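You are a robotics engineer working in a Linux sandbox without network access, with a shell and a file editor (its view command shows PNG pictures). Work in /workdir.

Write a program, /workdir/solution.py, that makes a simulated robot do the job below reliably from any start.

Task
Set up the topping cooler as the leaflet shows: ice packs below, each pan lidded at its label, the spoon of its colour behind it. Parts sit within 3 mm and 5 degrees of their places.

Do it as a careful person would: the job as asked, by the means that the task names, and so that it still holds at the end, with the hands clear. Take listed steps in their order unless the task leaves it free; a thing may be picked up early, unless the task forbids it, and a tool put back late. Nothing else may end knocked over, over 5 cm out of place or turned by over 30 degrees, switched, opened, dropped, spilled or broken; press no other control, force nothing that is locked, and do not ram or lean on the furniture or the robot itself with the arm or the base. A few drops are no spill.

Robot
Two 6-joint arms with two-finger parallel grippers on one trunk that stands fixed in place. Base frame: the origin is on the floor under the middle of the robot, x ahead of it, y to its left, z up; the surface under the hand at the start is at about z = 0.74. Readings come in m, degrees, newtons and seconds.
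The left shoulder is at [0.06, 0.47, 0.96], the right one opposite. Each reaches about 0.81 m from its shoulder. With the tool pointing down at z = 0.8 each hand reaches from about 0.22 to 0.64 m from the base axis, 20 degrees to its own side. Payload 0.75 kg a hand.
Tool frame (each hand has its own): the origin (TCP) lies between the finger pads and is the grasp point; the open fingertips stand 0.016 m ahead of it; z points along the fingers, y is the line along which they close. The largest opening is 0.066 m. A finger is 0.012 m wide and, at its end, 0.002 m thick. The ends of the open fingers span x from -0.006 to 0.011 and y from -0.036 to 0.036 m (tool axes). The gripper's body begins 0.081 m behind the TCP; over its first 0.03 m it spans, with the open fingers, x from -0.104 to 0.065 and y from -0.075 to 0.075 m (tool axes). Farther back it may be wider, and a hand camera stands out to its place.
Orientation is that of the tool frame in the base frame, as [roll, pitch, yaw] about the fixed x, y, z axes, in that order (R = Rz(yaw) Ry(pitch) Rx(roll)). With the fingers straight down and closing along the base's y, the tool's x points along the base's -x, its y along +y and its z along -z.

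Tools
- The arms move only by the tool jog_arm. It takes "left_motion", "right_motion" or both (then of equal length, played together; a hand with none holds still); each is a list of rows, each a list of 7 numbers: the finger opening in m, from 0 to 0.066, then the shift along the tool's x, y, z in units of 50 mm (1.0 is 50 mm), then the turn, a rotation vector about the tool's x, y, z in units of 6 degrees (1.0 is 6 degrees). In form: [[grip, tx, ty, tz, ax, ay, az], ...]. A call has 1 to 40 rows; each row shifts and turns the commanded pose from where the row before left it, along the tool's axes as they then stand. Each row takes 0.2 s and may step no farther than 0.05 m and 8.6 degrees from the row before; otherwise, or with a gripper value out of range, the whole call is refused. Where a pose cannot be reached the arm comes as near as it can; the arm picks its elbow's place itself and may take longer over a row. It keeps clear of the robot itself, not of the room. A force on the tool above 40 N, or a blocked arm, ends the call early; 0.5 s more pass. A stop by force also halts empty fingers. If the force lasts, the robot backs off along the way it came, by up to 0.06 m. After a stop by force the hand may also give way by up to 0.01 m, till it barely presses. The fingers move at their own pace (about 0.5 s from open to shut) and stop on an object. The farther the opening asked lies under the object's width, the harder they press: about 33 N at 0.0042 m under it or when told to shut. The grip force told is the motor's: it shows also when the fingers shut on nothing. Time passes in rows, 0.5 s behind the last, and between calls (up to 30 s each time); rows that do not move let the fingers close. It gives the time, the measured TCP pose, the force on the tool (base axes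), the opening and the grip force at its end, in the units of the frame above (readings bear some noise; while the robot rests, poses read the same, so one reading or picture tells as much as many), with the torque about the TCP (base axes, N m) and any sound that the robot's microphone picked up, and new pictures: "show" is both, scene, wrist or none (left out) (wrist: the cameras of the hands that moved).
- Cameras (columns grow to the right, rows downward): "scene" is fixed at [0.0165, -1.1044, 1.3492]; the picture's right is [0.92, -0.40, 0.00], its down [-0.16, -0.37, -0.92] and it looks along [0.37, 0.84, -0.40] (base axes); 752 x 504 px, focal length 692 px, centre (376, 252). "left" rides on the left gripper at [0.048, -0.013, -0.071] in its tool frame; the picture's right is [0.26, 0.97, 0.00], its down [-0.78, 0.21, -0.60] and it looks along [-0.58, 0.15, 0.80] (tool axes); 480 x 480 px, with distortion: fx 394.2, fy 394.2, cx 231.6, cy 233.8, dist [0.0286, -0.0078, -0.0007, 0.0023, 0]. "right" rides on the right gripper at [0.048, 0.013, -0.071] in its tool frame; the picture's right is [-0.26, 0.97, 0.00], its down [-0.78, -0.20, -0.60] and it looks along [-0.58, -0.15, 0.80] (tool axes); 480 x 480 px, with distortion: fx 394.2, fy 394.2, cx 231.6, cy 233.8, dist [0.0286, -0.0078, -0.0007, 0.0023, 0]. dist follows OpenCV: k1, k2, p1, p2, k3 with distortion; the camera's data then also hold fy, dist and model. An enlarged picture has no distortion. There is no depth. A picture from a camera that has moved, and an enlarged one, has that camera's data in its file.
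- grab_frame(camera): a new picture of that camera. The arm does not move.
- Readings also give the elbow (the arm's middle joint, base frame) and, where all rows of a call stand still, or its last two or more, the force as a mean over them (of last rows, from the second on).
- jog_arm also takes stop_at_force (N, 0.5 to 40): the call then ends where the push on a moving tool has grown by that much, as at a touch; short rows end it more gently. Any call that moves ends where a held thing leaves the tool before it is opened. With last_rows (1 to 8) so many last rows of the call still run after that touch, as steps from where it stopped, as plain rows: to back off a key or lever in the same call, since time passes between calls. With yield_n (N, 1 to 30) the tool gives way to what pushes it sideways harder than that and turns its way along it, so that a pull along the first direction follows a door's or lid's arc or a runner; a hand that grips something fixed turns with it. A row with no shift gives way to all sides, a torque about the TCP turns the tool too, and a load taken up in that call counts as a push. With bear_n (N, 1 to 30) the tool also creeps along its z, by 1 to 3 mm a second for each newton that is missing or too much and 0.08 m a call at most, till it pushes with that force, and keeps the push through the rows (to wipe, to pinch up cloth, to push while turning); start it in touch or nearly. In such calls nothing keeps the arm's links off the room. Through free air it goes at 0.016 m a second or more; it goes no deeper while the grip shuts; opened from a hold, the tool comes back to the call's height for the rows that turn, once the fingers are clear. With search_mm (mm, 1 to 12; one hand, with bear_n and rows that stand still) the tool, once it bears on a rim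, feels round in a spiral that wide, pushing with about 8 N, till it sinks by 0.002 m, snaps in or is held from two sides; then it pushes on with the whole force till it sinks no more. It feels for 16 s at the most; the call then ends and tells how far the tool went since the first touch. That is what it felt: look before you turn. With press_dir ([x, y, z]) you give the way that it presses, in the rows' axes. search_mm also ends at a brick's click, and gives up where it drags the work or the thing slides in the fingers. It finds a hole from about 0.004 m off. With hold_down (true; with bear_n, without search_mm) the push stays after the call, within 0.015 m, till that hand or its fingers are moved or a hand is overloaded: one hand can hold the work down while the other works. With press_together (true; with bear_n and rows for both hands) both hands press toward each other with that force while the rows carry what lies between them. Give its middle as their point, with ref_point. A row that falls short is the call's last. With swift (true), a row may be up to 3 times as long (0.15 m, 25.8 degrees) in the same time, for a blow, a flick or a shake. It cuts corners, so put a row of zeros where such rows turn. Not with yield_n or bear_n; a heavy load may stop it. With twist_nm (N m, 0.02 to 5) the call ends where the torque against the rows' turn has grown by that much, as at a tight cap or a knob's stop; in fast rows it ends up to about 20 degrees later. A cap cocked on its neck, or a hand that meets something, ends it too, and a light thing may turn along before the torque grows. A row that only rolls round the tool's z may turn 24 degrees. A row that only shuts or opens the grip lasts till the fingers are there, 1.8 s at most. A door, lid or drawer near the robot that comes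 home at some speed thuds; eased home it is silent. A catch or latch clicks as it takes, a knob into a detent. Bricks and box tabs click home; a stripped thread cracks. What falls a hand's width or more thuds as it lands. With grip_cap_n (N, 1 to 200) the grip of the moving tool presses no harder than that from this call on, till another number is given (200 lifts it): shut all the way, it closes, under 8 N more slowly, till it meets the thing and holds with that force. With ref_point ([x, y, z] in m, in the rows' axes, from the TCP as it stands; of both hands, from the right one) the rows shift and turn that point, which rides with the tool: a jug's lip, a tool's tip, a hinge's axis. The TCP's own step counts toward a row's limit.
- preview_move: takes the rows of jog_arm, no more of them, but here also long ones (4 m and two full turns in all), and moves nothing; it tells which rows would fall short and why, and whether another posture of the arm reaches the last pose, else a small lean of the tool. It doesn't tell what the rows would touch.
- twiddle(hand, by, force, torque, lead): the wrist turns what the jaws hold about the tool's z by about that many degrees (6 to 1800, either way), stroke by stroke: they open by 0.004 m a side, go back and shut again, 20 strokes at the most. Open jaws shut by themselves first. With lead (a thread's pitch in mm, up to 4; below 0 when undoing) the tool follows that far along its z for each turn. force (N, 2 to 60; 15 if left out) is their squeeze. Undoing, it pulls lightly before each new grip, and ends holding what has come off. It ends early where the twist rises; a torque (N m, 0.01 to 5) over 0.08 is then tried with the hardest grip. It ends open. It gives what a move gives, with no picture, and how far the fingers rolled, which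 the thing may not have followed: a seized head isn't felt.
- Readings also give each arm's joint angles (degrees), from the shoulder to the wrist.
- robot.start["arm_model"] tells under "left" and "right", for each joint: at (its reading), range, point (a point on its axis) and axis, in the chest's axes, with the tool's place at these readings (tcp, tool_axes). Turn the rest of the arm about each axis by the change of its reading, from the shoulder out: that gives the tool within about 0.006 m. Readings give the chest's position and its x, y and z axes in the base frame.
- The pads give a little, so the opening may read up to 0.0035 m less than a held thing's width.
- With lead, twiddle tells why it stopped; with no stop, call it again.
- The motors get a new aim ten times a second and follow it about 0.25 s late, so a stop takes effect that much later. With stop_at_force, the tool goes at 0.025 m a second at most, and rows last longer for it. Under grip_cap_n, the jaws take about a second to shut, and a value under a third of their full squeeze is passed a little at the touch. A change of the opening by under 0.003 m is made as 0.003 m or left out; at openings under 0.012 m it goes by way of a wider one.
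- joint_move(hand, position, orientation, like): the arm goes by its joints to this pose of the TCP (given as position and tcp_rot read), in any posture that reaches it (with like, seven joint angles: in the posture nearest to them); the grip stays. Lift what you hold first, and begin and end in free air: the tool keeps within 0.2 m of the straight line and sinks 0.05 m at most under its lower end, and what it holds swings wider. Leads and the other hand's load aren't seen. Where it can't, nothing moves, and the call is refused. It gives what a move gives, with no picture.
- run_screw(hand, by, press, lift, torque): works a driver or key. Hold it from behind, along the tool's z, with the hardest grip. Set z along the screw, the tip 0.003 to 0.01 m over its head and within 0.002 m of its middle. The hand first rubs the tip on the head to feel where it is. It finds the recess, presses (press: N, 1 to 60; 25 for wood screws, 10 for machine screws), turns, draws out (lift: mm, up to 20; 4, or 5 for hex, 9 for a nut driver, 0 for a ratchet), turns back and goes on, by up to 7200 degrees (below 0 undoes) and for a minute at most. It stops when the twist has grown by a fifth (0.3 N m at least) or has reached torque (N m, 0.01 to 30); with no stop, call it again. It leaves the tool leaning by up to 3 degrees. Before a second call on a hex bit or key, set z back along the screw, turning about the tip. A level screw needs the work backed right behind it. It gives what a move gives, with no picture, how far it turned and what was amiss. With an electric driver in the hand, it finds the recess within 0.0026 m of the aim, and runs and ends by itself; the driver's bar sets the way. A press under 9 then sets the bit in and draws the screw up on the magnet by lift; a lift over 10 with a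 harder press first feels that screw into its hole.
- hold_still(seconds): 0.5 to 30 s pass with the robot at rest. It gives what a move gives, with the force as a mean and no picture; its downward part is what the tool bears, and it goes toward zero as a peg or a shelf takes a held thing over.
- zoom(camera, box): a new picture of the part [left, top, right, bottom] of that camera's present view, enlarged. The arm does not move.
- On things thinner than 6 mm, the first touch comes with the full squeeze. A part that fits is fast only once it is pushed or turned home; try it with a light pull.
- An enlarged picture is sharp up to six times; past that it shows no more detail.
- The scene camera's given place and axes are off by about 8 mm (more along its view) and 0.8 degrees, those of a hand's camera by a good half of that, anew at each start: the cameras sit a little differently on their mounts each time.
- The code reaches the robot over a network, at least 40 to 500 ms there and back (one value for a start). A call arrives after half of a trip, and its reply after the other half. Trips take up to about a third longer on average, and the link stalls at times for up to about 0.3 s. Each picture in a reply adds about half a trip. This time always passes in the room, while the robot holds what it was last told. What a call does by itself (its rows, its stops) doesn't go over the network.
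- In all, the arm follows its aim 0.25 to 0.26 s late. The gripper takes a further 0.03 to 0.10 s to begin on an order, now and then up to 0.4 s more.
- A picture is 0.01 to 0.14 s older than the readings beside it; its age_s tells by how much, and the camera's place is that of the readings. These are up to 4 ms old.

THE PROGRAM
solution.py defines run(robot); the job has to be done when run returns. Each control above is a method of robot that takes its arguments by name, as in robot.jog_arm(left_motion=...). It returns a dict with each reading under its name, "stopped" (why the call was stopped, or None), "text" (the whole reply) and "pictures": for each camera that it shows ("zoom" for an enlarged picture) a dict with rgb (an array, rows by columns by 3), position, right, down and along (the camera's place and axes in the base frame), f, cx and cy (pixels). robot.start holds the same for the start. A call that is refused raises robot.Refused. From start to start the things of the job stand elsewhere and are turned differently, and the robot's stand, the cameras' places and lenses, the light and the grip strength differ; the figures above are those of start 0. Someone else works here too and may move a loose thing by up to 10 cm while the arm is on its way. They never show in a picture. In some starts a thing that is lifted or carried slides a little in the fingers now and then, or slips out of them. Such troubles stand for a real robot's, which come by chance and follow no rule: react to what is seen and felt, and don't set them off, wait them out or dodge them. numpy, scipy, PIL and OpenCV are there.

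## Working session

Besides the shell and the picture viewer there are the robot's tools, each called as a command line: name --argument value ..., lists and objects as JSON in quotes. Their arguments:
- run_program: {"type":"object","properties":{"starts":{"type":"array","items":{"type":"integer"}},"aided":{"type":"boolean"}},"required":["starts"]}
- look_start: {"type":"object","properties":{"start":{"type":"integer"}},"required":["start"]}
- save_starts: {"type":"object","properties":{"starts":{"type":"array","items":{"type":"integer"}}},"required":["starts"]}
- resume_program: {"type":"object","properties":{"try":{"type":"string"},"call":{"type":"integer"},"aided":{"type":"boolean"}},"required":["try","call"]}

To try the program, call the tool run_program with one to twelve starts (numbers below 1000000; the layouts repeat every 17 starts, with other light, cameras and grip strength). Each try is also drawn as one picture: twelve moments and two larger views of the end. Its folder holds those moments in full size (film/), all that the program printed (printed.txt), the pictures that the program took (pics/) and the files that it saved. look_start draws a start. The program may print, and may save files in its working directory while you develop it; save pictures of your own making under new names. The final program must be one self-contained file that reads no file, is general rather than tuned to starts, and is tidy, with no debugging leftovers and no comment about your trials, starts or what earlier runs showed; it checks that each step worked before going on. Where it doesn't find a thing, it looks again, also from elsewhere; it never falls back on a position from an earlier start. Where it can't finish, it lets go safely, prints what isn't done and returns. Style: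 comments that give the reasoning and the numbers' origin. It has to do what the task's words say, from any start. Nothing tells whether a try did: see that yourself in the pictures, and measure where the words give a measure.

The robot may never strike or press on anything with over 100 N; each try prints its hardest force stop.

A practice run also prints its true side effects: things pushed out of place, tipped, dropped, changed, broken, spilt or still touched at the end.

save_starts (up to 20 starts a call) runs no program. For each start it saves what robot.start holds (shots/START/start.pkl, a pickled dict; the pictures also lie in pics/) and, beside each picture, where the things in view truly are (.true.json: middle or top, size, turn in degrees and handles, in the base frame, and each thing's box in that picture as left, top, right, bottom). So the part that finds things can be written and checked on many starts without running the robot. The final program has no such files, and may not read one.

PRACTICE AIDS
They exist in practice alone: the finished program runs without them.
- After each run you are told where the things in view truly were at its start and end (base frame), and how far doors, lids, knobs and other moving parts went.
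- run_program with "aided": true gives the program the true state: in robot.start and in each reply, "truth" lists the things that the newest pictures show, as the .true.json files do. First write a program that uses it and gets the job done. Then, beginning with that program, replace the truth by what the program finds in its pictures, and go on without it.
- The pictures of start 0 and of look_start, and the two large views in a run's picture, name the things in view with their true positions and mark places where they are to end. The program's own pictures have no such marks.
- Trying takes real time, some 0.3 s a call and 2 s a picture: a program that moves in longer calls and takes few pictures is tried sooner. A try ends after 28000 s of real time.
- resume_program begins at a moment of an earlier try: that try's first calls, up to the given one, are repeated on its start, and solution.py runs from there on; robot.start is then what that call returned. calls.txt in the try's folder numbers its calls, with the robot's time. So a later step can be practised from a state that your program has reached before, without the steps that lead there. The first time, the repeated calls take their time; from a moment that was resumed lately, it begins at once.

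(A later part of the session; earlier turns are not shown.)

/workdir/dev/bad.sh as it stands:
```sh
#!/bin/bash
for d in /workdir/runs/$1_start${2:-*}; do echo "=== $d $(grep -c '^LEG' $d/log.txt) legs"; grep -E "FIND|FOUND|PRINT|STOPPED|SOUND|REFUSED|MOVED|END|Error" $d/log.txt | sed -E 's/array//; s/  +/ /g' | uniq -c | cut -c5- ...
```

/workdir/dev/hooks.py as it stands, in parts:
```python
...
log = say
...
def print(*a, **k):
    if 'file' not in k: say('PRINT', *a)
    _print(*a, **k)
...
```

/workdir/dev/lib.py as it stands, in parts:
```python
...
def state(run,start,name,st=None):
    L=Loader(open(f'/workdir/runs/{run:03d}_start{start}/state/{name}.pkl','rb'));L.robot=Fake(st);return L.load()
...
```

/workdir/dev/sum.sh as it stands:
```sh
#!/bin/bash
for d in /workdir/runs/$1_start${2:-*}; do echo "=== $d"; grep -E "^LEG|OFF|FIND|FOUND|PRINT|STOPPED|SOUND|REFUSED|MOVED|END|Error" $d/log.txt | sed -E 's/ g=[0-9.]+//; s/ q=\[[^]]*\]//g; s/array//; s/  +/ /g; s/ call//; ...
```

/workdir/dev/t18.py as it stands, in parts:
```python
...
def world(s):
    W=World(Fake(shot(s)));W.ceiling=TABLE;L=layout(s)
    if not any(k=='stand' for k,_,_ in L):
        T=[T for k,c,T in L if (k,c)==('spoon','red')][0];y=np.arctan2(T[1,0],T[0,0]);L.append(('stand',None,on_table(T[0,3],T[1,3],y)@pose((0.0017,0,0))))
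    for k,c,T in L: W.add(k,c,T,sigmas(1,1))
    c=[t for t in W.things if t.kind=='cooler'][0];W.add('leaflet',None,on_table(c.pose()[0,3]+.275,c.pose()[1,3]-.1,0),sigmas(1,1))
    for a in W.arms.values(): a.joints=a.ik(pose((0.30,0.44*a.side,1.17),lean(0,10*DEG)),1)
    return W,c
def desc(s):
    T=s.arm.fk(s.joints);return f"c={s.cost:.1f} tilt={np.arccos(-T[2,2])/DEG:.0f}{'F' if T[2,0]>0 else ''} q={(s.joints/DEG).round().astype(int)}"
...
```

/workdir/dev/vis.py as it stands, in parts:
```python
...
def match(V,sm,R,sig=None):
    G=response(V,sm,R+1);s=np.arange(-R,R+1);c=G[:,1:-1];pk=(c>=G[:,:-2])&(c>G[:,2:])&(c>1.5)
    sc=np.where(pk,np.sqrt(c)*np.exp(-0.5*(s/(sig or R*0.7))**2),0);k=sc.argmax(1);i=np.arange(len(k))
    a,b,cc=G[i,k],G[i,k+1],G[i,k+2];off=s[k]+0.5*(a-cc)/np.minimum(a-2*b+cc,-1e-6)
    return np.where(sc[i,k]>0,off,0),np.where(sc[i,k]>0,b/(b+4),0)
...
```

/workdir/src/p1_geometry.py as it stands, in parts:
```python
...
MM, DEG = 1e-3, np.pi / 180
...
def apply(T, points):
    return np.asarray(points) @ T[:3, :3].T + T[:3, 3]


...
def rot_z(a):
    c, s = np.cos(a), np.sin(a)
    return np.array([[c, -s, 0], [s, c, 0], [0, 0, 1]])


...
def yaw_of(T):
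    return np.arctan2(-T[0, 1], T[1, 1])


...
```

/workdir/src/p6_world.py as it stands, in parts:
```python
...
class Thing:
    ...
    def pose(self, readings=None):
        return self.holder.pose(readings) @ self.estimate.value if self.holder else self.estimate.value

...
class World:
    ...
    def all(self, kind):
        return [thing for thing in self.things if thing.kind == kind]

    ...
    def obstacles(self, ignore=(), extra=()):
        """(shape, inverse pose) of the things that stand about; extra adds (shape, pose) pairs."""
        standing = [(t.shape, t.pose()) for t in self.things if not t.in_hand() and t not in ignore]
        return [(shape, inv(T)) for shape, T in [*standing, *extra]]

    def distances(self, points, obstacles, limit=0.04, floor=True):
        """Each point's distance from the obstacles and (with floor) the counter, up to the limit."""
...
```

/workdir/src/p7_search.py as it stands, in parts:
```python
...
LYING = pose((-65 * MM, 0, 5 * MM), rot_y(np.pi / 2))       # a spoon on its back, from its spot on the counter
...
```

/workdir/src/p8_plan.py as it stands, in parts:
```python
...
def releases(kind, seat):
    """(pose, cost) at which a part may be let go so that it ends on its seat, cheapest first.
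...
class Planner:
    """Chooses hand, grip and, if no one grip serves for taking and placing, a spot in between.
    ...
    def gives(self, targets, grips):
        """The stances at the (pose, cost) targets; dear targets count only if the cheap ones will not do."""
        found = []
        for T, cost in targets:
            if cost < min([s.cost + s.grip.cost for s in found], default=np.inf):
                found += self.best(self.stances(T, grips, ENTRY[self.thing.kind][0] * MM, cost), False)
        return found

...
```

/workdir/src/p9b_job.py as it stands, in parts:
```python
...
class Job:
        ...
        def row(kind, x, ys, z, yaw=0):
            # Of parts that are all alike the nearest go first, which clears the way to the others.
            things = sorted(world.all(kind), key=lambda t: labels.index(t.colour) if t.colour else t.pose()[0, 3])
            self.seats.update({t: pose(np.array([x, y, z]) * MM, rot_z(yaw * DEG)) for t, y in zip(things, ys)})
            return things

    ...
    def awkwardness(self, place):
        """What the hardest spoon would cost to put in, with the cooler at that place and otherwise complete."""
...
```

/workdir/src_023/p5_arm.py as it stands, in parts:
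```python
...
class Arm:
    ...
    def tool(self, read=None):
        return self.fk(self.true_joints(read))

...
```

run_program --starts '[3,5,6,8,9,10]' --aided true

```text
start 3: the program ran to its end; ended at 1932 s after 1320 calls; force stops 0; side effects: none; picture: runs/024_start3/film.png
truly, at the start (base frame, m): ice pack middle [0.485, 0.28, 0.75], turned -107.0 degrees; ice pack middle [0.606, 0.285, 0.75], turned -109.0 degrees; pan frame middle [0.778, 0.402, 0.746], turned 83.0 degrees; strawberry pan middle [0.487, -0.325, 0.77], turned -109.0 degrees; topping lid middle [0.665, -0.133, 0.753], turned -77.0 degrees; red topping spoon middle [0.509, 0.443, 0.81], turned -124.0 degrees; blueberry pan middle [0.528, -0.13, 0.77], turned -84.0 degrees; topping lid middle [0.69, -0.227, 0.753], turned -90.0 degrees; blue topping spoon middle [0.546, 0.418, 0.81], turned -124.0 degrees; chocolate chip pan middle [0.555, -0.227, 0.77], turned -96.0 degrees; topping lid middle [0.764, -0.345, 0.753], turned -95.0 degrees; brown topping spoon middle [0.472, 0.469, 0.81], turned -124.0 degrees; topping cooler middle [0.594, 0.07, 0.776], turned -90.0 degrees
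truly, at the end (base frame, m): pan frame middle [0.55, 0.063, 0.804], turned 97.0 degrees; strawberry pan middle [0.54, 0.142, 0.806], turned -83.0 degrees; topping lid middle [0.561, -0.015, 0.843], turned -83.0 degrees; red topping spoon middle [0.509, 0.443, 0.81], turned -124.0 degrees; blueberry pan middle [0.55, 0.064, 0.806], turned 97.0 degrees; topping lid middle [0.55, 0.063, 0.843], turned -83.0 degrees; blue topping spoon middle [0.546, 0.418, 0.81], turned -124.0 degrees; chocolate chip pan middle [0.56, -0.015, 0.806], turned -83.0 degrees; topping lid middle [0.54, 0.142, 0.843], turned -83.0 degrees; brown topping spoon middle [0.297, 0.002, 0.745], turned -90.0 degrees; spoon drying stand middle [0.505, 0.446, 0.765], turned -124.0 degrees
Giving up: the brown spoon could not be seated
Not done, as they are not in their places: brown spoon, blue spoon, red spoon

start 5: the program ran to its end; ended at 1937 s after 1215 calls; force stops 0; side effects: none; picture: runs/024_start5/film.png
truly, at the start (base frame, m): ice pack middle [0.416, 0.336, 0.75], turned -91.0 degrees; ice pack middle [0.527, 0.368, 0.75], turned -67.0 degrees; pan frame middle [0.749, 0.438, 0.746], turned 160.0 degrees; strawberry pan middle [0.5, -0.309, 0.77], turned -94.0 degrees; topping lid middle [0.604, -0.085, 0.753], turned -92.0 degrees; red topping spoon middle [0.419, 0.508, 0.81], turned -95.0 degrees; blueberry pan middle [0.452, -0.067, 0.77], turned -99.0 degrees; topping lid middle [0.642, -0.17, 0.753], turned -96.0 degrees; blue topping spoon middle [0.464, 0.504, 0.81], turned -95.0 degrees; chocolate chip pan middle [0.482, -0.186, 0.77], turned -73.0 degrees; topping lid middle [0.719, -0.289, 0.753], turned -72.0 degrees; brown topping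 spoon middle [0.374, 0.512, 0.81], turned -95.0 degrees; topping cooler middle [0.544, 0.12, 0.776], turned -90.0 degrees
truly, at the end (base frame, m): pan frame middle [0.53, 0.119, 0.804], turned 90.0 degrees; strawberry pan middle [0.531, 0.199, 0.806], turned -90.0 degrees; topping lid middle [0.53, 0.04, 0.843], turned 90.0 degrees; red topping spoon middle [0.622, 0.2, 0.821], turned -90.0 degrees; blueberry pan middle [0.531, 0.119, 0.806], turned 90.0 degrees; topping lid middle [0.53, 0.119, 0.843], turned 90.0 degrees; blue topping spoon middle [0.622, 0.121, 0.821], turned -90.0 degrees; chocolate chip pan middle [0.53, 0.041, 0.806], turned -90.0 degrees; topping lid middle [0.531, 0.2, 0.843], turned -90.0 degrees; brown topping spoon middle [0.622, 0.044, 0.821], turned -90.0 degrees; spoon drying stand middle [0.411, 0.508, 0.765], turned -94.0 degrees
the frame has slipped out of the fingers; trying again
the left arm is at the end of its reach; trying again
the brown spoon is not where it was; trying again
the left arm was stopped (row 16 (row 16: the arm can't take that pose from this posture; short by 0.008 m and 5.0 degrees)); trying again

start 6: the program ran to its end; ended at 1709 s after 876 calls; force stops 0; side effects: none; picture: runs/024_start6/film.png
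truly, at the start (base frame, m): ice pack middle [0.477, 0.283, 0.75], turned -92.0 degrees; ice pack middle [0.552, 0.251, 0.75], turned -90.0 degrees; pan frame middle [0.767, 0.318, 0.746], turned -166.0 degrees; strawberry pan middle [0.434, -0.382, 0.77], turned -67.0 degrees; topping lid middle [0.586, -0.181, 0.753], turned -104.0 degrees; red topping spoon middle [0.495, 0.428, 0.81], turned -92.0 degrees; blueberry pan middle [0.395, -0.176, 0.77], turned -88.0 degrees; topping lid middle [0.623, -0.293, 0.753], turned -87.0 degrees; blue topping spoon middle [0.54, 0.426, 0.81], turned -92.0 degrees; chocolate chip pan middle [0.426, -0.268, 0.77], turned -79.0 degrees; topping lid middle [0.7, -0.4, 0.753], turned -95.0 degrees; brown topping spoon middle [0.45, 0.429, 0.81], turned -92.0 degrees; topping cooler middle [0.544, 0.02, 0.776], turned -90.0 degrees; spoon drying stand middle [0.491, 0.428, 0.765], turned -92.0 degrees
truly, at the end (base frame, m): pan frame middle [0.529, 0.021, 0.804], turned 90.0 degrees; strawberry pan middle [0.53, 0.101, 0.806], turned -90.0 degrees; topping lid middle [0.531, -0.058, 0.843], turned -90.0 degrees; red topping spoon middle [0.622, 0.1, 0.821], turned -90.0 degrees; blueberry pan middle [0.53, 0.022, 0.806], turned -90.0 degrees; topping lid middle [0.531, 0.022, 0.843], turned -90.0 degrees; blue topping spoon middle [0.622, 0.021, 0.821], turned -90.0 degrees; chocolate chip pan middle [0.53, -0.058, 0.806], turned -90.0 degrees; topping lid middle [0.529, 0.1, 0.843], turned -90.0 degrees; brown topping spoon middle [0.622, -0.058, 0.821], turned -90.0 degrees; spoon drying stand middle [0.487, 0.428, 0.765], turned -92.0 degrees

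start 8: the program ran to its end; ended at 1326 s after 804 calls; force stops 0; side effects: none; picture: runs/024_start8/film.png
truly, at the start (base frame, m): ice pack middle [0.358, 0.291, 0.75], turned -68.0 degrees; ice pack middle [0.526, 0.28, 0.75], turned -75.0 degrees; pan frame middle [0.724, 0.402, 0.746], turned -3.0 degrees; strawberry pan middle [0.493, -0.377, 0.77], turned -30.0 degrees; topping lid middle [0.64, -0.133, 0.753], turned -86.0 degrees; red topping spoon middle [0.479, 0.442, 0.81], turned -76.0 degrees; blueberry pan middle [0.506, -0.137, 0.77], turned -71.0 degrees; topping lid middle [0.645, -0.222, 0.753], turned -89.0 degrees; blue topping spoon middle [0.523, 0.453, 0.81], turned -76.0 degrees; chocolate chip pan middle [0.473, -0.247, 0.77], turned -71.0 degrees; topping lid middle [0.634, -0.358, 0.753], turned -69.0 degrees; brown topping spoon middle [0.436, 0.431, 0.81], turned -76.0 degrees; topping cooler middle [0.544, 0.07, 0.776], turned -90.0 degrees; spoon drying stand middle [0.475, 0.441, 0.765], turned -76.0 degrees
truly, at the end (base frame, m): pan frame middle [0.517, 0.058, 0.804], turned -89.0 degrees; strawberry pan middle [0.516, 0.136, 0.806], turned -90.0 degrees; topping lid middle [0.517, 0.057, 0.843], turned -89.0 degrees; red topping spoon middle [0.608, 0.137, 0.821], turned -89.0 degrees; blueberry pan middle [0.517, 0.057, 0.806], turned 91.0 degrees; topping lid middle [0.516, 0.136, 0.843], turned -90.0 degrees; blue topping spoon middle [0.609, 0.059, 0.821], turned -89.0 degrees; chocolate chip pan middle [0.518, -0.021, 0.806], turned 91.0 degrees; topping lid middle [0.517, -0.021, 0.843], turned -89.0 degrees; brown topping spoon middle [0.61, -0.022, 0.821], turned -89.0 degrees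; spoon drying stand middle [0.473, 0.441, 0.765], turned -76.0 degrees

start 9: the program ran to its end; ended at 1499 s after 925 calls; force stops 0; side effects: none; picture: runs/024_start9/film.png
truly, at the start (base frame, m): ice pack middle [0.389, 0.155, 0.75], turned -96.0 degrees; ice pack middle [0.561, 0.294, 0.75], turned -143.0 degrees; pan frame middle [0.753, 0.326, 0.746], turned -94.0 degrees; strawberry pan middle [0.461, -0.413, 0.77], turned -103.0 degrees; topping lid middle [0.617, -0.183, 0.753], turned 91.0 degrees; red topping spoon middle [0.484, 0.405, 0.81], turned -83.0 degrees; blueberry pan middle [0.475, -0.185, 0.77], turned -67.0 degrees; topping lid middle [0.654, -0.268, 0.753], turned -90.0 degrees; blue topping spoon middle [0.528, 0.41, 0.81], turned -83.0 degrees; chocolate chip pan middle [0.487, -0.299, 0.77], turned -98.0 degrees; topping lid middle [0.766, -0.365, 0.753], turned -77.0 degrees; brown topping spoon middle [0.439, 0.399, 0.81], turned -83.0 degrees; spoon drying stand middle [0.479, 0.404, 0.765], turned -83.0 degrees
truly, at the end (base frame, m): pan frame middle [0.531, 0.02, 0.804], turned -90.0 degrees; strawberry pan middle [0.531, 0.1, 0.806], turned 90.0 degrees; topping lid middle [0.531, -0.059, 0.843], turned 90.0 degrees; red topping spoon middle [0.622, 0.099, 0.821], turned -90.0 degrees; blueberry pan middle [0.53, 0.02, 0.806], turned 90.0 degrees; topping lid middle [0.53, 0.02, 0.843], turned -90.0 degrees; blue topping spoon middle [0.622, 0.02, 0.821], turned -92.0 degrees; chocolate chip pan middle [0.53, -0.059, 0.806], turned -90.0 degrees; topping lid middle [0.531, 0.099, 0.843], turned -90.0 degrees; brown topping spoon middle [0.622, -0.059, 0.821], turned -90.0 degrees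; spoon drying stand middle [0.478, 0.404, 0.765], turned -83.0 degrees
the red pan has slipped out of the fingers; trying again
something is in the way of the left hand; trying again

start 10: the program ran to its end; ended at 1420 s after 1035 calls; force stops 0; side effects: none; picture: runs/024_start10/film.png
truly, at the start (base frame, m): ice pack middle [0.357, 0.192, 0.75], turned -58.0 degrees; ice pack middle [0.557, 0.188, 0.75], turned -82.0 degrees; pan frame middle [0.753, 0.325, 0.746], turned -92.0 degrees; strawberry pan middle [0.492, -0.441, 0.77], turned 62.0 degrees; topping lid middle [0.586, -0.219, 0.753], turned -94.0 degrees; red topping spoon middle [0.491, 0.335, 0.81], turned -98.0 degrees; blueberry pan middle [0.44, -0.244, 0.77], turned -86.0 degrees; topping lid middle [0.625, -0.314, 0.753], turned -89.0 degrees; blue topping spoon middle [0.535, 0.329, 0.81], turned -98.0 degrees; chocolate chip pan middle [0.472, -0.343, 0.77], turned -90.0 degrees; topping lid middle [0.686, -0.417, 0.753], turned -115.0 degrees; brown topping spoon middle [0.446, 0.342, 0.81], turned -98.0 degrees; topping cooler middle [0.544, -0.03, 0.776], turned -90.0 degrees
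truly, at the end (base frame, m): pan frame middle [0.529, -0.031, 0.804], turned -90.0 degrees; strawberry pan middle [0.529, 0.049, 0.806], turned -90.0 degrees; topping lid middle [0.529, -0.11, 0.843], turned -90.0 degrees; red topping spoon middle [0.622, 0.05, 0.821], turned -90.0 degrees; blueberry pan middle [0.529, -0.032, 0.806], turned 90.0 degrees; topping lid middle [0.529, -0.032, 0.843], turned -90.0 degrees; blue topping spoon middle [0.622, -0.03, 0.821], turned -90.0 degrees; chocolate chip pan middle [0.529, -0.111, 0.806], turned -90.0 degrees; topping lid middle [0.529, 0.048, 0.843], turned -90.0 degrees; brown topping spoon middle [0.622, -0.109, 0.821], turned -91.0 degrees; spoon drying stand middle [0.485, 0.337, 0.765], turned -99.0 degrees
```

```bash
cd /workdir && cp -r src src_024 && dev/bad.sh 024; dev/sum.sh 024 3 170 | grep -v OFF | tail -32 | head -22
```

```text
=== /workdir/runs/024_start10 23 legs
  1 END 1035 1420.0 1410.4997816085815
=== /workdir/runs/024_start3 42 legs
  1 PRINT Giving up: the brown spoon could not be seated
  1 PRINT Not done, as they are not in their places: brown spoon, blue spoon, red spoon
  1 END 1320 1931.5 1726.2419290542603
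=== /workdir/runs/024_start5 26 legs
  1 STOPPED 197 time_s: 341.5
  1 PRINT the frame has slipped out of the fingers; trying again
  1 FIND 200 frame [0.348 0.121 0.768]
  1 FOUND 224 frame [0.349 0.123 0.746] -91 [ 0. -0.001 1. ] None [([0.337, 0.131, 0.746], 90.0, 0)] 44s
  1 PRINT the left arm is at the end of its reach; trying again
  1 PRINT the brown spoon is not where it was; trying again
  1 FIND 779 brown spoon [0.427 0.244 0.74 ]
  1 FOUND 804 brown spoon [0.466 0.308 0.745] 62 [-1. 0. -0.001] None [([0.45, 0.317, 0.745], -28.0, 90)] 46s
  1 PRINT the left arm was stopped (row 16 (row 16: the arm can't take that pose from this posture; short by 0.008 m and 5.0 degrees)); trying again
  1 END 1215 1936.9 1874.958423614502
=== /workdir/runs/024_start6 20 legs
  1 END 876 1709.2 1596.4890682697296
=== /workdir/runs/024_start8 23 legs
  1 END 804 1326.2 1229.9388077259064
=== /workdir/runs/024_start9 20 legs
  1 STOPPED 362 time_s: 620.0
  1 PRINT the red pan has slipped out of the fingers; trying again
  1 FIND 365 red pan [ 0.302 -0.001 0.773]
  1 FOUND 389 red pan [0.307 0.001 0.77 ] 2 [0.001 0.001 1. ] None [([0.3, -0.002, 0.77], -88.0, 0)] 47s
  1 PRINT something is in the way of the left hand; trying again
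  1 END 925 1498.9 1490.9820897579193
LEG 569 t=858 blue pan left at [ 0.301 -0.] c=0.4 30F -> seat [0.554 0.058] c=0.8 30F (0s)
LEG 610 t=928 red pan right at [ 0.488 -0.329] c=0.3 10F -> spot [0.3 0.] c=0.3 10F (0s)
LEG 634 t=968 red pan left at [ 0.301 -0.001] c=0.3 10F -> seat [0.545 0.137] c=0.3 10F (0s)
LEG 671 t=1030 lid right at [ 0.667 -0.14] c=0.7 40F -> seat [ 0.563 -0.021 0.831] c=0.8 40F (0s)
LEG 709 t=1092 lid right at [ 0.692 -0.234] c=0.6 30F -> spot [0.4 0.] c=0.4 30F (0s)
LEG 737 t=1141 lid left at [ 0.4 -0.001] c=0.4 30F -> seat [0.554 0.058 0.831] c=0.8 30F (1s)
LEG 776 t=1205 lid right at [ 0.765 -0.353] c=0.9 40F -> spot [0.4 0.] c=0.7 40F (0s)
LEG 804 t=1257 lid left at [0.4 0.001] c=0.3 20F -> seat [0.545 0.136 0.831] c=0.3 20F (0s)
LEG 840 t=1319 brown spoon left at [0.476 0.468] c=2.0 65F -> spot [ 0.3 -0.065] c=1.3 20 (3s)
LEG 863 t=1367 brown spoon left at [ 0.244 -0.033] c=1.5 20 -> spot [ 0.244 -0.032] c=1.3 20 (0s)
LEG 883 t=1389 brown spoon left at [ 0.244 -0.034] c=1.5 20 -> spot [ 0.244 -0.032] c=1.3 20 (0s)
LEG 903 t=1411 brown spoon left at [ 0.243 -0.033] c=1.3 20 -> spot [ 0.244 -0.032] c=1.3 20 (0s)
LEG 923 t=1433 brown spoon left at [ 0.243 -0.033] c=1.4 20 -> spot [ 0.244 -0.032] c=1.3 20 (0s)
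LEG 942 t=1454 brown spoon left at [ 0.244 -0.033] c=1.4 20 -> spot [ 0.244 -0.032] c=1.3 20 (0s)
LEG 962 t=1476 brown spoon left at [ 0.243 -0.033] c=1.5 20 -> spot [ 0.244 -0.032] c=1.3 20 (0s)
LEG 973 t=1489 brown spoon left at [ 0.238 -0.037] c=1.9 20 -> spot [ 0.244 -0.032] c=1.3 20 (0s)
LEG 999 t=1518 brown spoon left at [ 0.232 -0.002] c=2.5 20 -> spot [ 0.244 -0.032] c=1.3 20 (0s)
LEG 1022 t=1544 brown spoon left at [ 0.233 -0.] c=3.1 20 -> spot [ 0.244 -0.032] c=1.3 20 (0s)
LEG 1042 t=1567 brown spoon right at [0.234 0.] c=2.5 20 -> spot [0.235 0.] c=2.4 20 (0s)
LEG 1070 t=1611 brown spoon left at [0.235 0.001] c=2.5 20 -> spot [0.235 0.] c=2.4 20 (0s)
LEG 1095 t=1650 brown spoon left at [0.234 0.] c=3.2 20 -> spot [ 0.244 -0.032] c=1.3 20 (0s)
LEG 1119 t=1677 brown spoon left at [0.233 0.001] c=2.5 20 -> spot [0.235 0.] c=2.4 20 (0s)
```

```bash
cd /workdir && for s in 5 6 8 9 10 3; do echo == $s; grep "OFF" runs/024_start$s/log.txt | sed -E 's/array//; s/  +/ /g; s/np.float64//' | awk '{print}' | (if [ $s = 6 ]; then cat; else tail -n 0; fi); done
```

```text
== 5
== 6
 OFF right ice pack [-0.5 1. -0.2] 0.3 TRUE (([0., 1., 0.]), 0.0, 0)
 OFF left ice pack [-1.3 -0.5 -0.4] 1.2 TRUE (([-1., 0., 0.]), 0.0, 0)
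 OFF left frame [-0.8 1. -0.1] 0.2 TRUE (([-1., 1., 0.]), 0.0, 0)
 OFF right brown pan [-1.2 0.2 -0. ] 0.1 TRUE (([2., 1., 0.]), 0.0, 0)
 OFF right blue pan [1.9 2.3 0.1] 0.1 TRUE (([2., 2., 0.]), 0.0, 0)
 OFF left blue pan [0.1 0.3 0. ] 0.1 TRUE (([0., 0., 0.]), 0.0, 0)
 OFF left red pan [-1. 0.9 0.1] 0.2 TRUE (([-1., 0., 0.]), 0.0, 0)
 OFF right lid [ 0.7 0.4 -0.3] 0.1 TRUE (([ 1., -0., 0.]), 0.0, 0)
 OFF right lid [ 0.4 1.1 -0.4] 0.1 TRUE (([1., 1., 0.]), 0.0, 0)
 OFF left lid [-0.8 0.8 -0.4] 0.1 TRUE (([-1., 0., 0.]), 0.0, 0)
 OFF right brown spoon [ 2.4 -0.4 -0.1] 2.0 TRUE (([ 2.1, -0. , 0. ]), 0.0, 2)
 OFF left blue spoon [1.6 0.9 0.2] 2.3 TRUE (([2.1, 0. , 0. ]), 0.0, 2)
 OFF left red spoon [ 2. 10.2 -4. ] 12.0 TRUE (([ 2.1, 9. , -2. ]), 0.0, 14)
 OFF left red spoon [2.1 0.4 0. ] 2.4 TRUE (([2.1, 0. , 0. ]), 0.0, 2)
 OFF right ice pack [-0.5 1. -0.2] 0.4 TRUE (([0., 0., 0.]), 0.0, 0)
 OFF right ice pack [-1.2 -0.7 -0.5] 1.2 TRUE (([-1., -1., 0.]), 0.0, 0)
 OFF right frame [-0.6 0.7 -0.2] 0.2 TRUE (([-1., 0., 0.]), 0.0, 0)
 OFF right brown pan [0.4 0.9 0.2] 0.2 TRUE (([ 0., -0., 0.]), 0.0, 0)
 OFF right blue pan [0.6 1.8 0.1] 0.2 TRUE (([0., 1., 0.]), 0.0, 0)
 OFF right red pan [-0.4 1.5 0.2] 0.5 TRUE (([0., 1., 0.]), 0.0, 0)
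 OFF right lid [ 0.9 0.5 -0.4] 0.4 TRUE (([ 1., -0., 0.]), 0.0, 0)
 OFF right lid [ 0.5 1.3 -0.4] 0.3 TRUE (([1., 1., 0.]), 0.0, 0)
 OFF right lid [-0.8 0.8 -0.6] 0.2 TRUE (([-1., 0., 0.]), 0.0, 0)
 OFF right brown spoon [ 2.2 -0. -0.1] 2.3 TRUE (([ 2.1, -0. , 0. ]), 0.0, 2)
 OFF right blue spoon [ 1.7 0.8 -0.1] 2.7 TRUE (([2.1, 0. , 0. ]), 0.0, 2)
 OFF right red spoon [ 2.1 0.4 -0. ] 2.5 TRUE (([2.1, 0. , 0. ]), 0.0, 2)
 OFF left ice pack [-0.5 1. -0.2] 0.4 TRUE (([0., 0., 0.]), 0.0, 0)
 OFF left ice pack [-1.2 -0.7 -0.5] 1.2 TRUE (([-1., -1., 0.]), 0.0, 0)
 OFF left frame [-0.6 0.7 -0.2] 0.1 TRUE (([-1., 0., 0.]), 0.0, 0)
 OFF left brown pan [0.5 0.9 0.2] 0.2 TRUE (([ 0., -0., 0.]), 0.0, 0)
 OFF left blue pan [0.6 1.8 0.1] 0.2 TRUE (([0., 1., 0.]), 0.0, 0)
 OFF left red pan [-0.4 1.5 0.2] 0.5 TRUE (([0., 1., 0.]), 0.0, 0)
 OFF left lid [ 0.9 0.7 -0.4] 0.4 TRUE (([ 1., -0., 0.]), 0.0, 0)
 OFF left lid [ 0.6 1.5 -0.4] 0.3 TRUE (([1., 1., 0.]), 0.0, 0)
 OFF left lid [-0.7 0.8 -0.7] 0.2 TRUE (([-1., 0., 0.]), 0.0, 0)
 OFF left brown spoon [ 2.2 0. -0.1] 2.4 TRUE (([ 2.1, -0. , 0. ]), 0.0, 2)
 OFF left blue spoon [1.7 0.9 0. ] 2.7 TRUE (([2.1, 0. , 0. ]), 0.0, 2)
 OFF left red spoon [ 2.1 0.4 -0. ] 2.7 TRUE (([2.1, 0. , 0. ]), 0.0, 2)
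== 8
== 9
== 10
== 3
```

```bash
cd /workdir && cat > dev/off.py <<'E'
"""estimate vs truth of the inspections of a run"""
import re,sys,glob,numpy as np
np.set_printoptions(precision=1,suppress=True)
rows=[]
for d in sorted(glob.glob(f'/workdir/runs/{sys.argv[1]}_start*')):
    last={};seq=[]
    for l in open(d+'/log.txt'):
        m=re.match(r'\s+(OFF|off) (\w+) ([a-z ]+) \[(.*?)\] ([\d.]+) TRUE \(array\(\[(.*?)\]\), (?:np.float64\()?([-\d.]+)\)?, ([\d.]+)',l)
        if m:
            e=np.array(m[4].split(),float);t=np.array(m[6].split(','),float);rows.append((d[-7:],m[1],m[3].split()[-1],e,t));seq.append((m[1],m[2],m[3],e,t,float(m[5]),float(m[7]),float(m[8])))
    fin=seq[-12:]
    print(d[-11:],'final worst true',[(n,np.round(np.linalg.norm(t),1).item(),np.round(np.linalg.norm(e),1).item()) for k,a,n,e,t,*_ in fin if np.linalg.norm(t)>2.35])
    for k,a,n,e,t,ea,ty,tt in seq:
        if k=='OFF' and (np.linalg.norm((e-t)[:2])>1.7 or np.linalg.norm(t)>2.9): print('    ',a,n,e,ea,'true',t,ty,tt)
for kind in ('pack','frame','pan','lid','spoon'):
    D=np.array([e-t for _,k,n,e,t in rows if n==kind and k=='OFF' and np.linalg.norm(t)<5])
    if len(D): print(kind,len(D),'bias',D.mean(0),'sd',D.std(0),'max',np.abs(D).max(0))
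E
python3 dev/off.py 024
```

```text
024_start10 final worst true [('ice pack', 116.0, 0.5)]
     right lid [-2.6 -2.3 -0.4] 0.3 true [-3. -3.  0.] 0.0 0.0
     right lid [-2.7 -2.4 -0.4] 0.2 true [-3. -3.  0.] 0.0 0.0
     right lid [-2.6 -1.7 -0.4] 0.1 true [-3. -2.  0.] 0.0 0.0
     right lid [-3.1 -2.8 -0.4] 0.2 true [-3. -3.  0.] 0.0 0.0
     right ice pack [ 0.1  0.4 -0.3] 0.5 true [  -2. -116.    0.] 0.0 0.0
     left ice pack [ 0.1  0.4 -0.3] 0.5 true [  -2. -116.    0.] 0.0 0.0
/024_start3 final worst true []
     right brown pan [-3.  -0.7  0.1] 0.1 true [ 0.2 -0.9  0. ] 0.0 0.0
     right brown pan [-3.1 -0.5  0. ] 0.1 true [-0.8 -0.8  0. ] 0.0 0.0
     right brown pan [-2.7  0.4 -0. ] 0.1 true [0.4 1.1 0. ] 0.0 0.0
     right brown pan [4.  1.7 0.1] 0.3 true [0.5 2.1 0. ] 0.0 0.0
     right brown pan [ 4.9  0.1 -0. ] 0.0 true [2.4 0.8 0. ] 0.0 0.0
     right brown pan [ 4.6  0.2 -0. ] 0.3 true [1.4 1.  0. ] 0.0 0.0
     right brown pan [-2.7 -0.8 -0. ] 0.1 true [ 0.2 -0.9  0. ] 0.0 0.0
/024_start5 final worst true [('brown spoon', 3.7, 2.4)]
     right brown pan [-2.6  1.4  0.1] 0.1 true [1. 2. 0.] 0.0 0.0
     left brown spoon [-1.2  2.7  0.5] 3.1 true [ 2.1  7.  -1. ] 0.0 7.0
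     left brown spoon [1.6 1.8 0.7] 2.9 true [2.1 3.  0. ] 0.0 4.0
     right brown spoon [1.4 1.7 0.8] 2.1 true [2.1 3.  0. ] 0.0 4.0
     left brown spoon [1.4 1.7 0.9] 2.1 true [2.1 3.  0. ] 0.0 4.0
/024_start6 final worst true []
     right brown pan [-1.2  0.2 -0. ] 0.1 true [2. 1. 0.] 0.0 0.0
     left red spoon [ 2.  10.2 -4. ] 12.0 true [ 2.1  9.  -2. ] 0.0 14.0
/024_start8 final worst true [('ice pack', 114.8, 0.5), ('red spoon', 2.5, 1.8)]
     left ice pack [-0.4  0.2 -0.1] 0.4 true [1.  1.2 0. ] 0.0 0.0
     right brown pan [-2.7 -1.6 -0.1] 0.2 true [-0.4 -1.8  0. ] 0.0 0.0
     right brown pan [-2.6 -0.4 -0.1] 0.3 true [-0.4  0.2  0. ] 0.0 0.0
     right ice pack [-0.2 -0.4 -0.2] 0.2 true [   0.  -114.8    0. ] 0.0 0.0
     left ice pack [-0.2 -0.4 -0.2] 0.2 true [   0.  -114.8    0. ] 0.0 0.0
/024_start9 final worst true []
pack 30 bias [-0.3 -0.2 -0.7] sd [0.5 0.5 0.7] max [1.4 1.1 2.1]
frame 16 bias [ 0.1  0.  -0.2] sd [0.3 0.4 0.1] max [0.6 0.7 0.3]
pan 59 bias [-0.3  0.1  0.1] sd [1.3 0.4 0.1] max [3.6 0.9 0.3]
lid 54 bias [-0.1  0.1 -0.4] sd [0.4 0.4 0.2] max [0.9 1.  0.7]
spoon 48 bias [-0.2  0.  -0.1] sd [0.4 0.6 0.3] max [0.9 1.3 0.9]
```

```bash
cd /workdir && grep -n -E "PRINT" runs/024_start5/log.txt runs/024_start9/log.txt | cut -c1-120; n=$(grep -n "end of its reach" runs/024_start5/log.txt | cut -d: -f1); sed -n "$((n-16)),$((n+8))p" runs/024_start5/log.txt | cut -c1-210
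```

```text
runs/024_start5/log.txt:195:PRINT the frame has slipped out of the fingers; trying again
runs/024_start5/log.txt:865:PRINT the left arm is at the end of its reach; trying again
runs/024_start5/log.txt:873:PRINT the brown spoon is not where it was; trying again
runs/024_start5/log.txt:1125:PRINT the left arm was stopped (row 16 (row 16: the arm can't take that pose from this post
runs/024_start9/log.txt:423:PRINT the red pan has slipped out of the fingers; trying again
runs/024_start9/log.txt:887:PRINT something is in the way of the left hand; trying again
      move 753 left 66 [-48.  59.  31.  50.  55. 116.] [-0.5 -3.   4.   0.5 -2.7 -1.9]
   picture 754 left
   picture 755 scene
    see cooler True s120:0.55 l37:0.26 s120:0.55 l35:0.26 [ 0.  -0.   0.2  0.   0.   0. ]
    see frame True l30:0.74 [ 0.2 -0.1 -0.  -0.   0.  -0.1]
    see lid True l22:0.43 [ 0.   0.1  0.   0.   0.  -0.1]
    see brown spoon True l- s63:0.45 l- s63:0.83 [-5.5 -0.3 -1.3 -0.3 -0.5 -0.1]
      settle 760 [11.9 15.1  6.1  6.2  4.2  7.4] [ 0.1 -0.3  1.2  0.4 -0.1 -0.5]
      settle 765 [ 6.3  2.9  6.3 14.2  2.3  4.4] [ 0.1 -0.9  2.2  0.7 -0.9 -1.1]
   picture 766 left
   picture 767 scene
    see cooler True s126:0.55 l38:0.28 s126:0.55 l50:0.24 [-0.  0.  0.  0. -0.  0.]
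    see frame True l28:0.62 [ 0.1 -0.   0.  -0.   0.  -0. ]
    see lid True l18:0.51 [ 0.   0.1 -0.   0.   0.  -0. ]
    see brown spoon True l- s62:0.39 l- s62:0.76 [-3.2  0.5 -0.4  0.2 -2.5 -0.1]
      settle 767 [11.9] [ 0.1 -0.9  2.2  0.7 -0.9 -1.1]
PRINT the left arm is at the end of its reach; trying again
leg call 767 t=1283 brown spoon left g=0.0 at [0.626 0.03  0.821] c=0.0 tilt=57F q=[-48  65  20  48  60 120] -> spot [0.427 0.244 0.74 ] c=0.7 tilt=40F q=[-43  30  96  41  71  57] (2s)
      move 768 left 30 [-43.  27.  95.  40.  74.  60.] [ 0.   0.8 -1.6  0.   1.   1.3]
   picture 769 left
      settle 772 [9.8 3.8 3.4 1.4] [ 0.1 -0.1  0.4  0.3 -0.1 -0.1]
      settle 775 [6.2 2.  1.6 1. ] [ 0.2  0.2  0.1  0.3 -0.1 -0. ]
   picture 779 left
    see brown spoon False l45:0.19 l26:0.16 [0. 0. 0. 0. 0. 0.]
PRINT the brown spoon is not where it was; trying again
```

```bash
cd /workdir && n=$(grep -n "OFF right brown pan" runs/024_start3/log.txt | head -1 | cut -d: -f1); sed -n "$((n-22)),$((n))p" runs/024_start3/log.txt | cut -c1-170;  n=$(grep -n "OFF left brown spoon" runs/024_start5/log.txt | tail -2 | head -1 | cut -d: -f1); sed -n "$((n-36)),$((n))p" runs/024_start5/log.txt | grep -v -E "off |see (lid|frame|.* pan|ice)" | cut -c1-170
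```

```text
    see brown pan True r108:0.82 s129:0.74 [-0.  0.  0. -0.  0.  0.]
      settle 221 [2.7 4.4 2.9 1.6 1.2 0.9] [-0.  -0.4  0.  -0.4 -0.3  0. ]
      settle 222 [5.7 1.2] [-0.  -0.5  0.2 -0.5 -0.4  0. ]
      settle 223 [6.5 0.6] [-0.  -0.5  0.2 -0.5 -0.4 -0.1]
      settle 224 [6.2 1.4] [-0.1 -0.6  0.2 -0.4 -0.4 -0.3]
      settle 226 [1.4 1.3 0.8] [-0.  -0.5  0.1 -0.5 -0.3  0.1]
   picture 227 right
   picture 228 scene
    see cooler True s380:0.75 r60:0.59 [-0. -0.  0.  0. -0. -0.]
    see frame True r59:0.89 [ 0.1 -0.2 -0.1 -0.  -0.   0. ]
    see brown pan True r108:0.72 s91:0.66 [ 0.1 -0.1  0.1 -0.1 -0.1 -0. ]
      settle 228 [1.] [-0.  -0.5  0.1 -0.5 -0.3  0.1]
      move 233 right 45 [ 34.  44.  49.  36.  49. 130.] [-0.   0.4  1.1  0.4 -0.  -0.1]
   picture 234 right
   picture 235 scene
    see cooler True s482:0.79 r259:0.55 s482:0.79 r259:0.55 [-0.2 -0.3  0.2 -0.   0.   0. ]
    see brown pan True r67:0.75 s150:0.59 r68:0.75 s150:0.58 r90:0.67 s144:0.45 [-3.2  0.   0.1  0.  -0.   0.1]
    see frame True r278:0.74 s236:0.90 [-0.  -0.4  0.   0.   0.   0.1]
    see ice pack True r20:0.35 s- [-0.  -0.1 -0.   0.  -0.   0.1]
  off right ice pack [-0.3  1.5 -0.2] 0.2 TRUE (array([-0. ,  1.3,  0. ]), 0.0, 0)
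  off right ice pack [-0.3 -1.7 -0.1] 0.1 TRUE (array([-1.3, -1.7,  0. ]), 0.0, 0)
  off right frame [ 0.2 -0.7 -0.2] 0.1 TRUE (array([-0.3, -1.3,  0. ]), 0.0, 0)
  OFF right brown pan [-3.  -0.7  0.1] 0.1 TRUE (array([ 0.2, -0.9,  0. ]), 0.0, 0)
   picture 1094 scene
    see cooler True s195:0.54 l- s195:0.54 l- [ 0.1  0.  -0.1 -0.  -0.  -0. ]
    see brown spoon True l44:0.85 s31:0.79 [ 0.5  0.5  0.   0.2 -0.  -0. ]
      settle 1094 [2.5] [ 0.5  0.5 -0.1 -0.5 -0.1  0.5]
      settle 1097 [2.5 1.9 1.3 0.9] [ 0.4  0.4  0.1 -0.1  0.1  0.4]
   picture 1098 left
   picture 1099 scene
    see cooler True s194:0.54 l- s195:0.54 l- [ 0.  0. -0.  0. -0.  0.]
    see brown spoon True l43:0.91 s31:0.88 [-0.3  0.2  0.   0.1  0.2  0.2]
      settle 1099 [1.4] [ 0.4  0.4  0.1 -0.1  0.1  0.4]
      settle 1104 [1.4 1.8 2.5 1.  1.6 1.4] [ 0.5  0.5 -0.4 -0.3 -0.1  0.8]
   picture 1105 left
   picture 1106 scene
    see cooler True s195:0.55 l- s195:0.55 l- [ 0.1  0.   0.  -0.  -0.  -0. ]
    see brown spoon True l42:0.91 s28:0.87 [ 0.1  0.2 -0.   0.1  0.1  0.1]
      settle 1106 [1.4] [ 0.5  0.5 -0.4 -0.3 -0.1  0.8]
      move 1113 left 54 [ -30.   38.   49.  -16.   67. -147.] [ 0.   0.3 -0.4 -0.7 -0.3  0.4]
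   picture 1115 left
   picture 1116 scene
    see cooler True s203:0.54 l130:0.79 s203:0.55 l130:0.79 [ 0.4  0.4 -0.3  0.  -0.  -0. ]
    see brown spoon True l- s42:0.74 [-0.4  0.6  0.7 -1.1 -0.1  0.8]
  OFF left brown spoon [1.6 1.8 0.7] 2.9 TRUE (array([2.1, 3. , 0. ]), 0.0, 4)
```

```bash
cd /workdir/dev && python3 - <<'E'
import cv2,numpy as np
ims=[cv2.imread(f'/workdir/runs/{p}.jpg') for p in ('024_start3/ov/0234','024_start3/ov/0235','024_start5/ov/1115','024_start5/ov/1116')]
H=max(i.shape[0] for i in ims)
rows=[np.hstack([np.pad(i,((0,H-i.shape[0]),(0,0),(0,0))) for i in ims[k:k+2]]) for k in (0,2)]
W=max(r.shape[1] for r in rows)
cv2.imwrite('m0.png',np.vstack([np.pad(r,((0,0),(0,W-r.shape[1]),(0,0))) for r in rows]))
E
```

```text
(no output)
```

View /workdir/dev/m0.png

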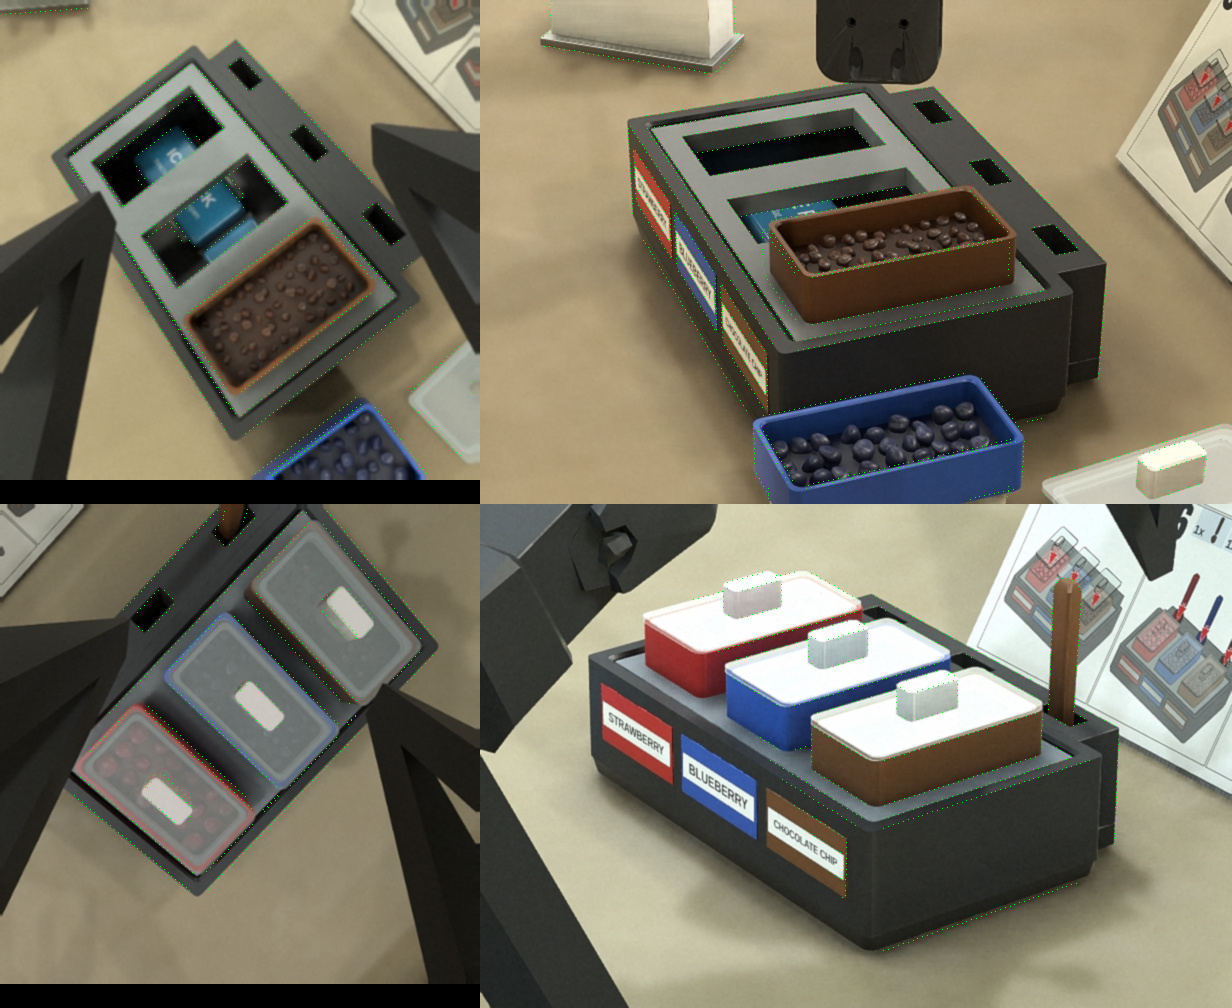

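```bash
cd /workdir/dev && grep -E "LEG drag" ../runs/024_start3/log.txt | cut -c1-260; cat > t33.py <<'E'
from t18 import *
J=state(24,3,'leg0863');W=J.world;c=J.cooler
print(c.pose()[:3,3],yaw_of(c.pose())/DEG,J.awkwardness(c.pose()))
for sp in W.all('spoon'):
    P=Planner(W,sp,[]);g=P.gives(releases('spoon',c.pose()@J.seats[sp]),P.grips)
    print(sp.name,(c.pose()@J.seats[sp])[:3,3],len(g))
    for s in sorted(g,key=lambda s:s.cost+s.grip.cost)[:6]: print('   ',s.arm.name,round(s.grip.cost,1),desc(s),'steep',(LYING@s.grip.tool)[2,2].round(2),'grip z',s.grip.tool[:3,2],s.grip.tool[:3,0])
E
python3 t33.py
```

```text
LEG drag 62 [0.598 0.064 0.741] [-0.038 -0.018] 4 left c=0.3 tilt=20F q=[ -36   52   55  -19   62 -118] {'name': 'topping cooler', 'centre': [0.594, 0.07, 0.776], 'size': [0.262, 0.18, 0.072], 'yaw': -90.0, 'tilt': 0, 'foot_top_z': [0.74, 0.812]}
LEG dragged 72 [0.568 0.06  0.74 ] 6.146272272212092 [([0.564, 0.066, 0.776], -83.0, 0), ([0.869, -0.008, 0.873], -87.0, 0)]
[0.568 0.06  0.741] 6.5335207999247675 38.85377089114657
brown spoon [ 0.652 -0.01   0.757] 0
red spoon [0.634 0.147 0.756] 22
    left 0.4 c=1.1 tilt=48F q=[-39  47  64  50  44 105] steep -0.77 grip z [ 0.766 -0.    -0.643] [ 0.643 -0.     0.766]
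    left 0.4 c=1.6 tilt=48F q=[ -39   47   64 -130  -44  -75] steep -0.77 grip z [ 0.766 -0.    -0.643] [ 0.643 -0.     0.766]
    left 0.0 c=2.4 tilt=38 q=[-37  50  52  32  53 -57] steep -0.64 grip z [ 0.643  0.    -0.766] [-0.766  0.    -0.643]
    left 1.4 c=1.1 tilt=48F q=[-39  48  65  51  43 103] steep -0.77 grip z [ 0.766 -0.    -0.643] [ 0.643 -0.     0.766]
    left 0.0 c=2.8 tilt=48 q=[-39  47  63  49  44 -74] steep -0.77 grip z [ 0.766  0.    -0.643] [-0.643  0.    -0.766]
    left 2.0 c=0.9 tilt=38F q=[-37  50  54  32  52 122] steep -0.64 grip z [ 0.643 -0.    -0.766] [ 0.766 -0.     0.643]
blue spoon [0.643 0.069 0.757] 14
    left 0.0 c=4.4 tilt=58F q=[-46  62  41  59  52 100] steep -0.87 grip z [ 0.866 -0.    -0.5  ] [ 0.5   -0.     0.866]
    left 0.0 c=4.9 tilt=58F q=[ -46   62   41 -121  -52  -80] steep -0.87 grip z [ 0.866 -0.    -0.5  ] [ 0.5   -0.     0.866]
    left 0.0 c=5.0 tilt=58 q=[-46  62  40  58  52 -79] steep -0.87 grip z [ 0.866  0.    -0.5  ] [-0.5    0.    -0.866]
    left 1.0 c=4.2 tilt=58F q=[-46  62  41  60  51  98] steep -0.87 grip z [ 0.866 -0.    -0.5  ] [ 0.5   -0.     0.866]
    left 0.0 c=5.5 tilt=58 q=[ -46   62   40 -122  -52  101] steep -0.87 grip z [ 0.866  0.    -0.5  ] [-0.5    0.    -0.866]
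    left 0.0 c=5.6 tilt=58F q=[-46  61  41  58  52 100] steep -0.87 grip z [ 0.866 -0.    -0.5  ] [ 0.5   -0.     0.866]
```

```bash
cd /workdir/dev && cat > t34.py <<'E'
from t18 import *
def job(s):
    W,c=world(s);P=lambda x,y,z,yaw=0:pose(np.array([x,y,z])*MM,rot_z(yaw*DEG))
    get=lambda k,col=None:[t for t in W.things if t.kind==k and t.colour==col]
    Y=dict(red=79,blue=0,brown=-79);ice=get('ice pack');lids=get('lid')
    jobs=[(ice[0],P(-14,-58,12,90)),(ice[1],P(-14,58,12,90)),(get('frame')[0],P(-14,0,58,90))]+[(get('pan',k)[0],P(-14,y,36)) for k,y in Y.items()]+[(t,P(-14,y,90)) for t,y in zip(lids,Y.values())]+[(get('spoon',k)[0],P(76,Y[k],16)) for k in('brown','red','blue')]
    J=Job.__new__(Job);J.world=W;J.cooler=c;J.seats=dict(jobs);return J,W,c
if __name__=='__main__':
  for s in map(int,sys.argv[1:]):
    J,W,c=job(s);C=c.pose();obs=W.obstacles([c]);print('layout',s,'yaw',list(range(-24,25,6)))
    for L,ang in [(.02,0),(.03,-25),(.03,0),(.03,25),(.042,-50),(.042,-25),(.042,0),(.042,25)]:
        sh=-L*rot_z(ang*DEG)[:,0];row=[]
        for yaw in range(-24,25,6):
            T=C@pose(sh,rot_z(yaw*DEG));g=W.distances(apply(T,c.shape.skin),obs,floor=False).min()
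            row.append(f"{J.awkwardness(T):5.1f}{'*' if g<0.008 else ' '}")
        print((sh[:2]*1e3).round(),*row)
E
python3 t34.py 3 7 0
```

```text
layout 3 yaw [-24, -18, -12, -6, 0, 6, 12, 18, 24]
[-20.  -0.]   4.0    6.3   37.7   38.2   38.8   39.3   39.4   39.3   39.2 
[-27.  13.]   3.4    3.8    6.1*  38.4*  38.7   38.7*  38.7*  38.7   38.6 
[-30.  -0.]   3.6    4.5   12.7   37.9   38.4   39.0   39.0   38.9   38.8 
[-27. -13.]   4.4   12.7   37.1   37.6   38.2   38.7   39.2   39.4*  39.3*
[-27.  32.]   2.6*   3.0*   3.7*   5.1*  38.1*  38.2*  38.2*  38.1*  38.1*
[-38.  18.]   2.1    3.4    4.0*   8.3*  38.1*  38.2*  38.2*  38.1   38.0 
[-42.  -0.]   3.4    3.8    6.1*  37.4   38.0   38.5   38.5   38.5   38.4 
[-38. -18.]   4.1*  11.1*  11.0    9.6    8.2    6.1    6.2   11.2*  39.0*
layout 7 yaw [-24, -18, -12, -6, 0, 6, 12, 18, 24]
[-20.  -0.]  39.7   37.4   37.7   37.9   38.2   10.9    9.5   11.0*  35.5 
[-27.  13.]  37.1   37.5   37.8   38.0   38.3   12.7    9.5    4.8    8.1 
[-30.  -0.]  36.7   37.0   37.3   37.6   10.8    4.9    5.1    8.2*  11.0*
[-27. -13.]  39.7*  36.7*  37.0*  10.7*   8.2    9.6*  11.0*  36.1*  12.8*
[-27.  32.]  12.8   38.0   38.3   38.6   38.7   38.5   38.2   37.9*  37.6 
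[-38.  18.]  36.9   37.2   37.5   37.8   38.0   11.0    5.0    4.3    4.4 
[-42.  -0.]  36.2   36.5   36.8    9.7    4.8    4.0    4.1    4.8*   8.1*
[-38. -18.]  35.9*  11.3*   8.2*   4.8*   5.1*   8.0*  10.6*  11.3*   4.4*
layout 0 yaw [-24, -18, -12, -6, 0, 6, 12, 18, 24]
[-20.  -0.]   1.8*   2.5*   3.6    4.7    4.6    4.3    4.2    4.3*   4.6*
[-27.  13.]   1.9    1.7    2.2    3.6    4.6    5.0    4.8    4.9    6.1 
[-30.  -0.]   1.8*   2.0*   3.4    4.0    4.0    3.8    3.7    3.8*   4.0*
[-27. -13.]   2.0*   3.4*   3.9*   3.7*   3.5*   3.4*   3.4*   3.4*   4.2*
[-27.  32.]   1.7*   1.6*   1.6    2.0    3.5    4.4*  10.6*  36.2*  36.1*
[-38.  18.]   1.7    1.5    1.7    2.3    3.7    4.6    4.4    4.5    4.7 
[-42.  -0.]   1.9*   1.7*   2.3*   3.6    3.6    3.5    3.4    3.4*   3.5*
[-38. -18.]   1.9*   2.8*   2.6*   2.3*   2.1*   2.1*   2.2*   2.4*   3.9*
```

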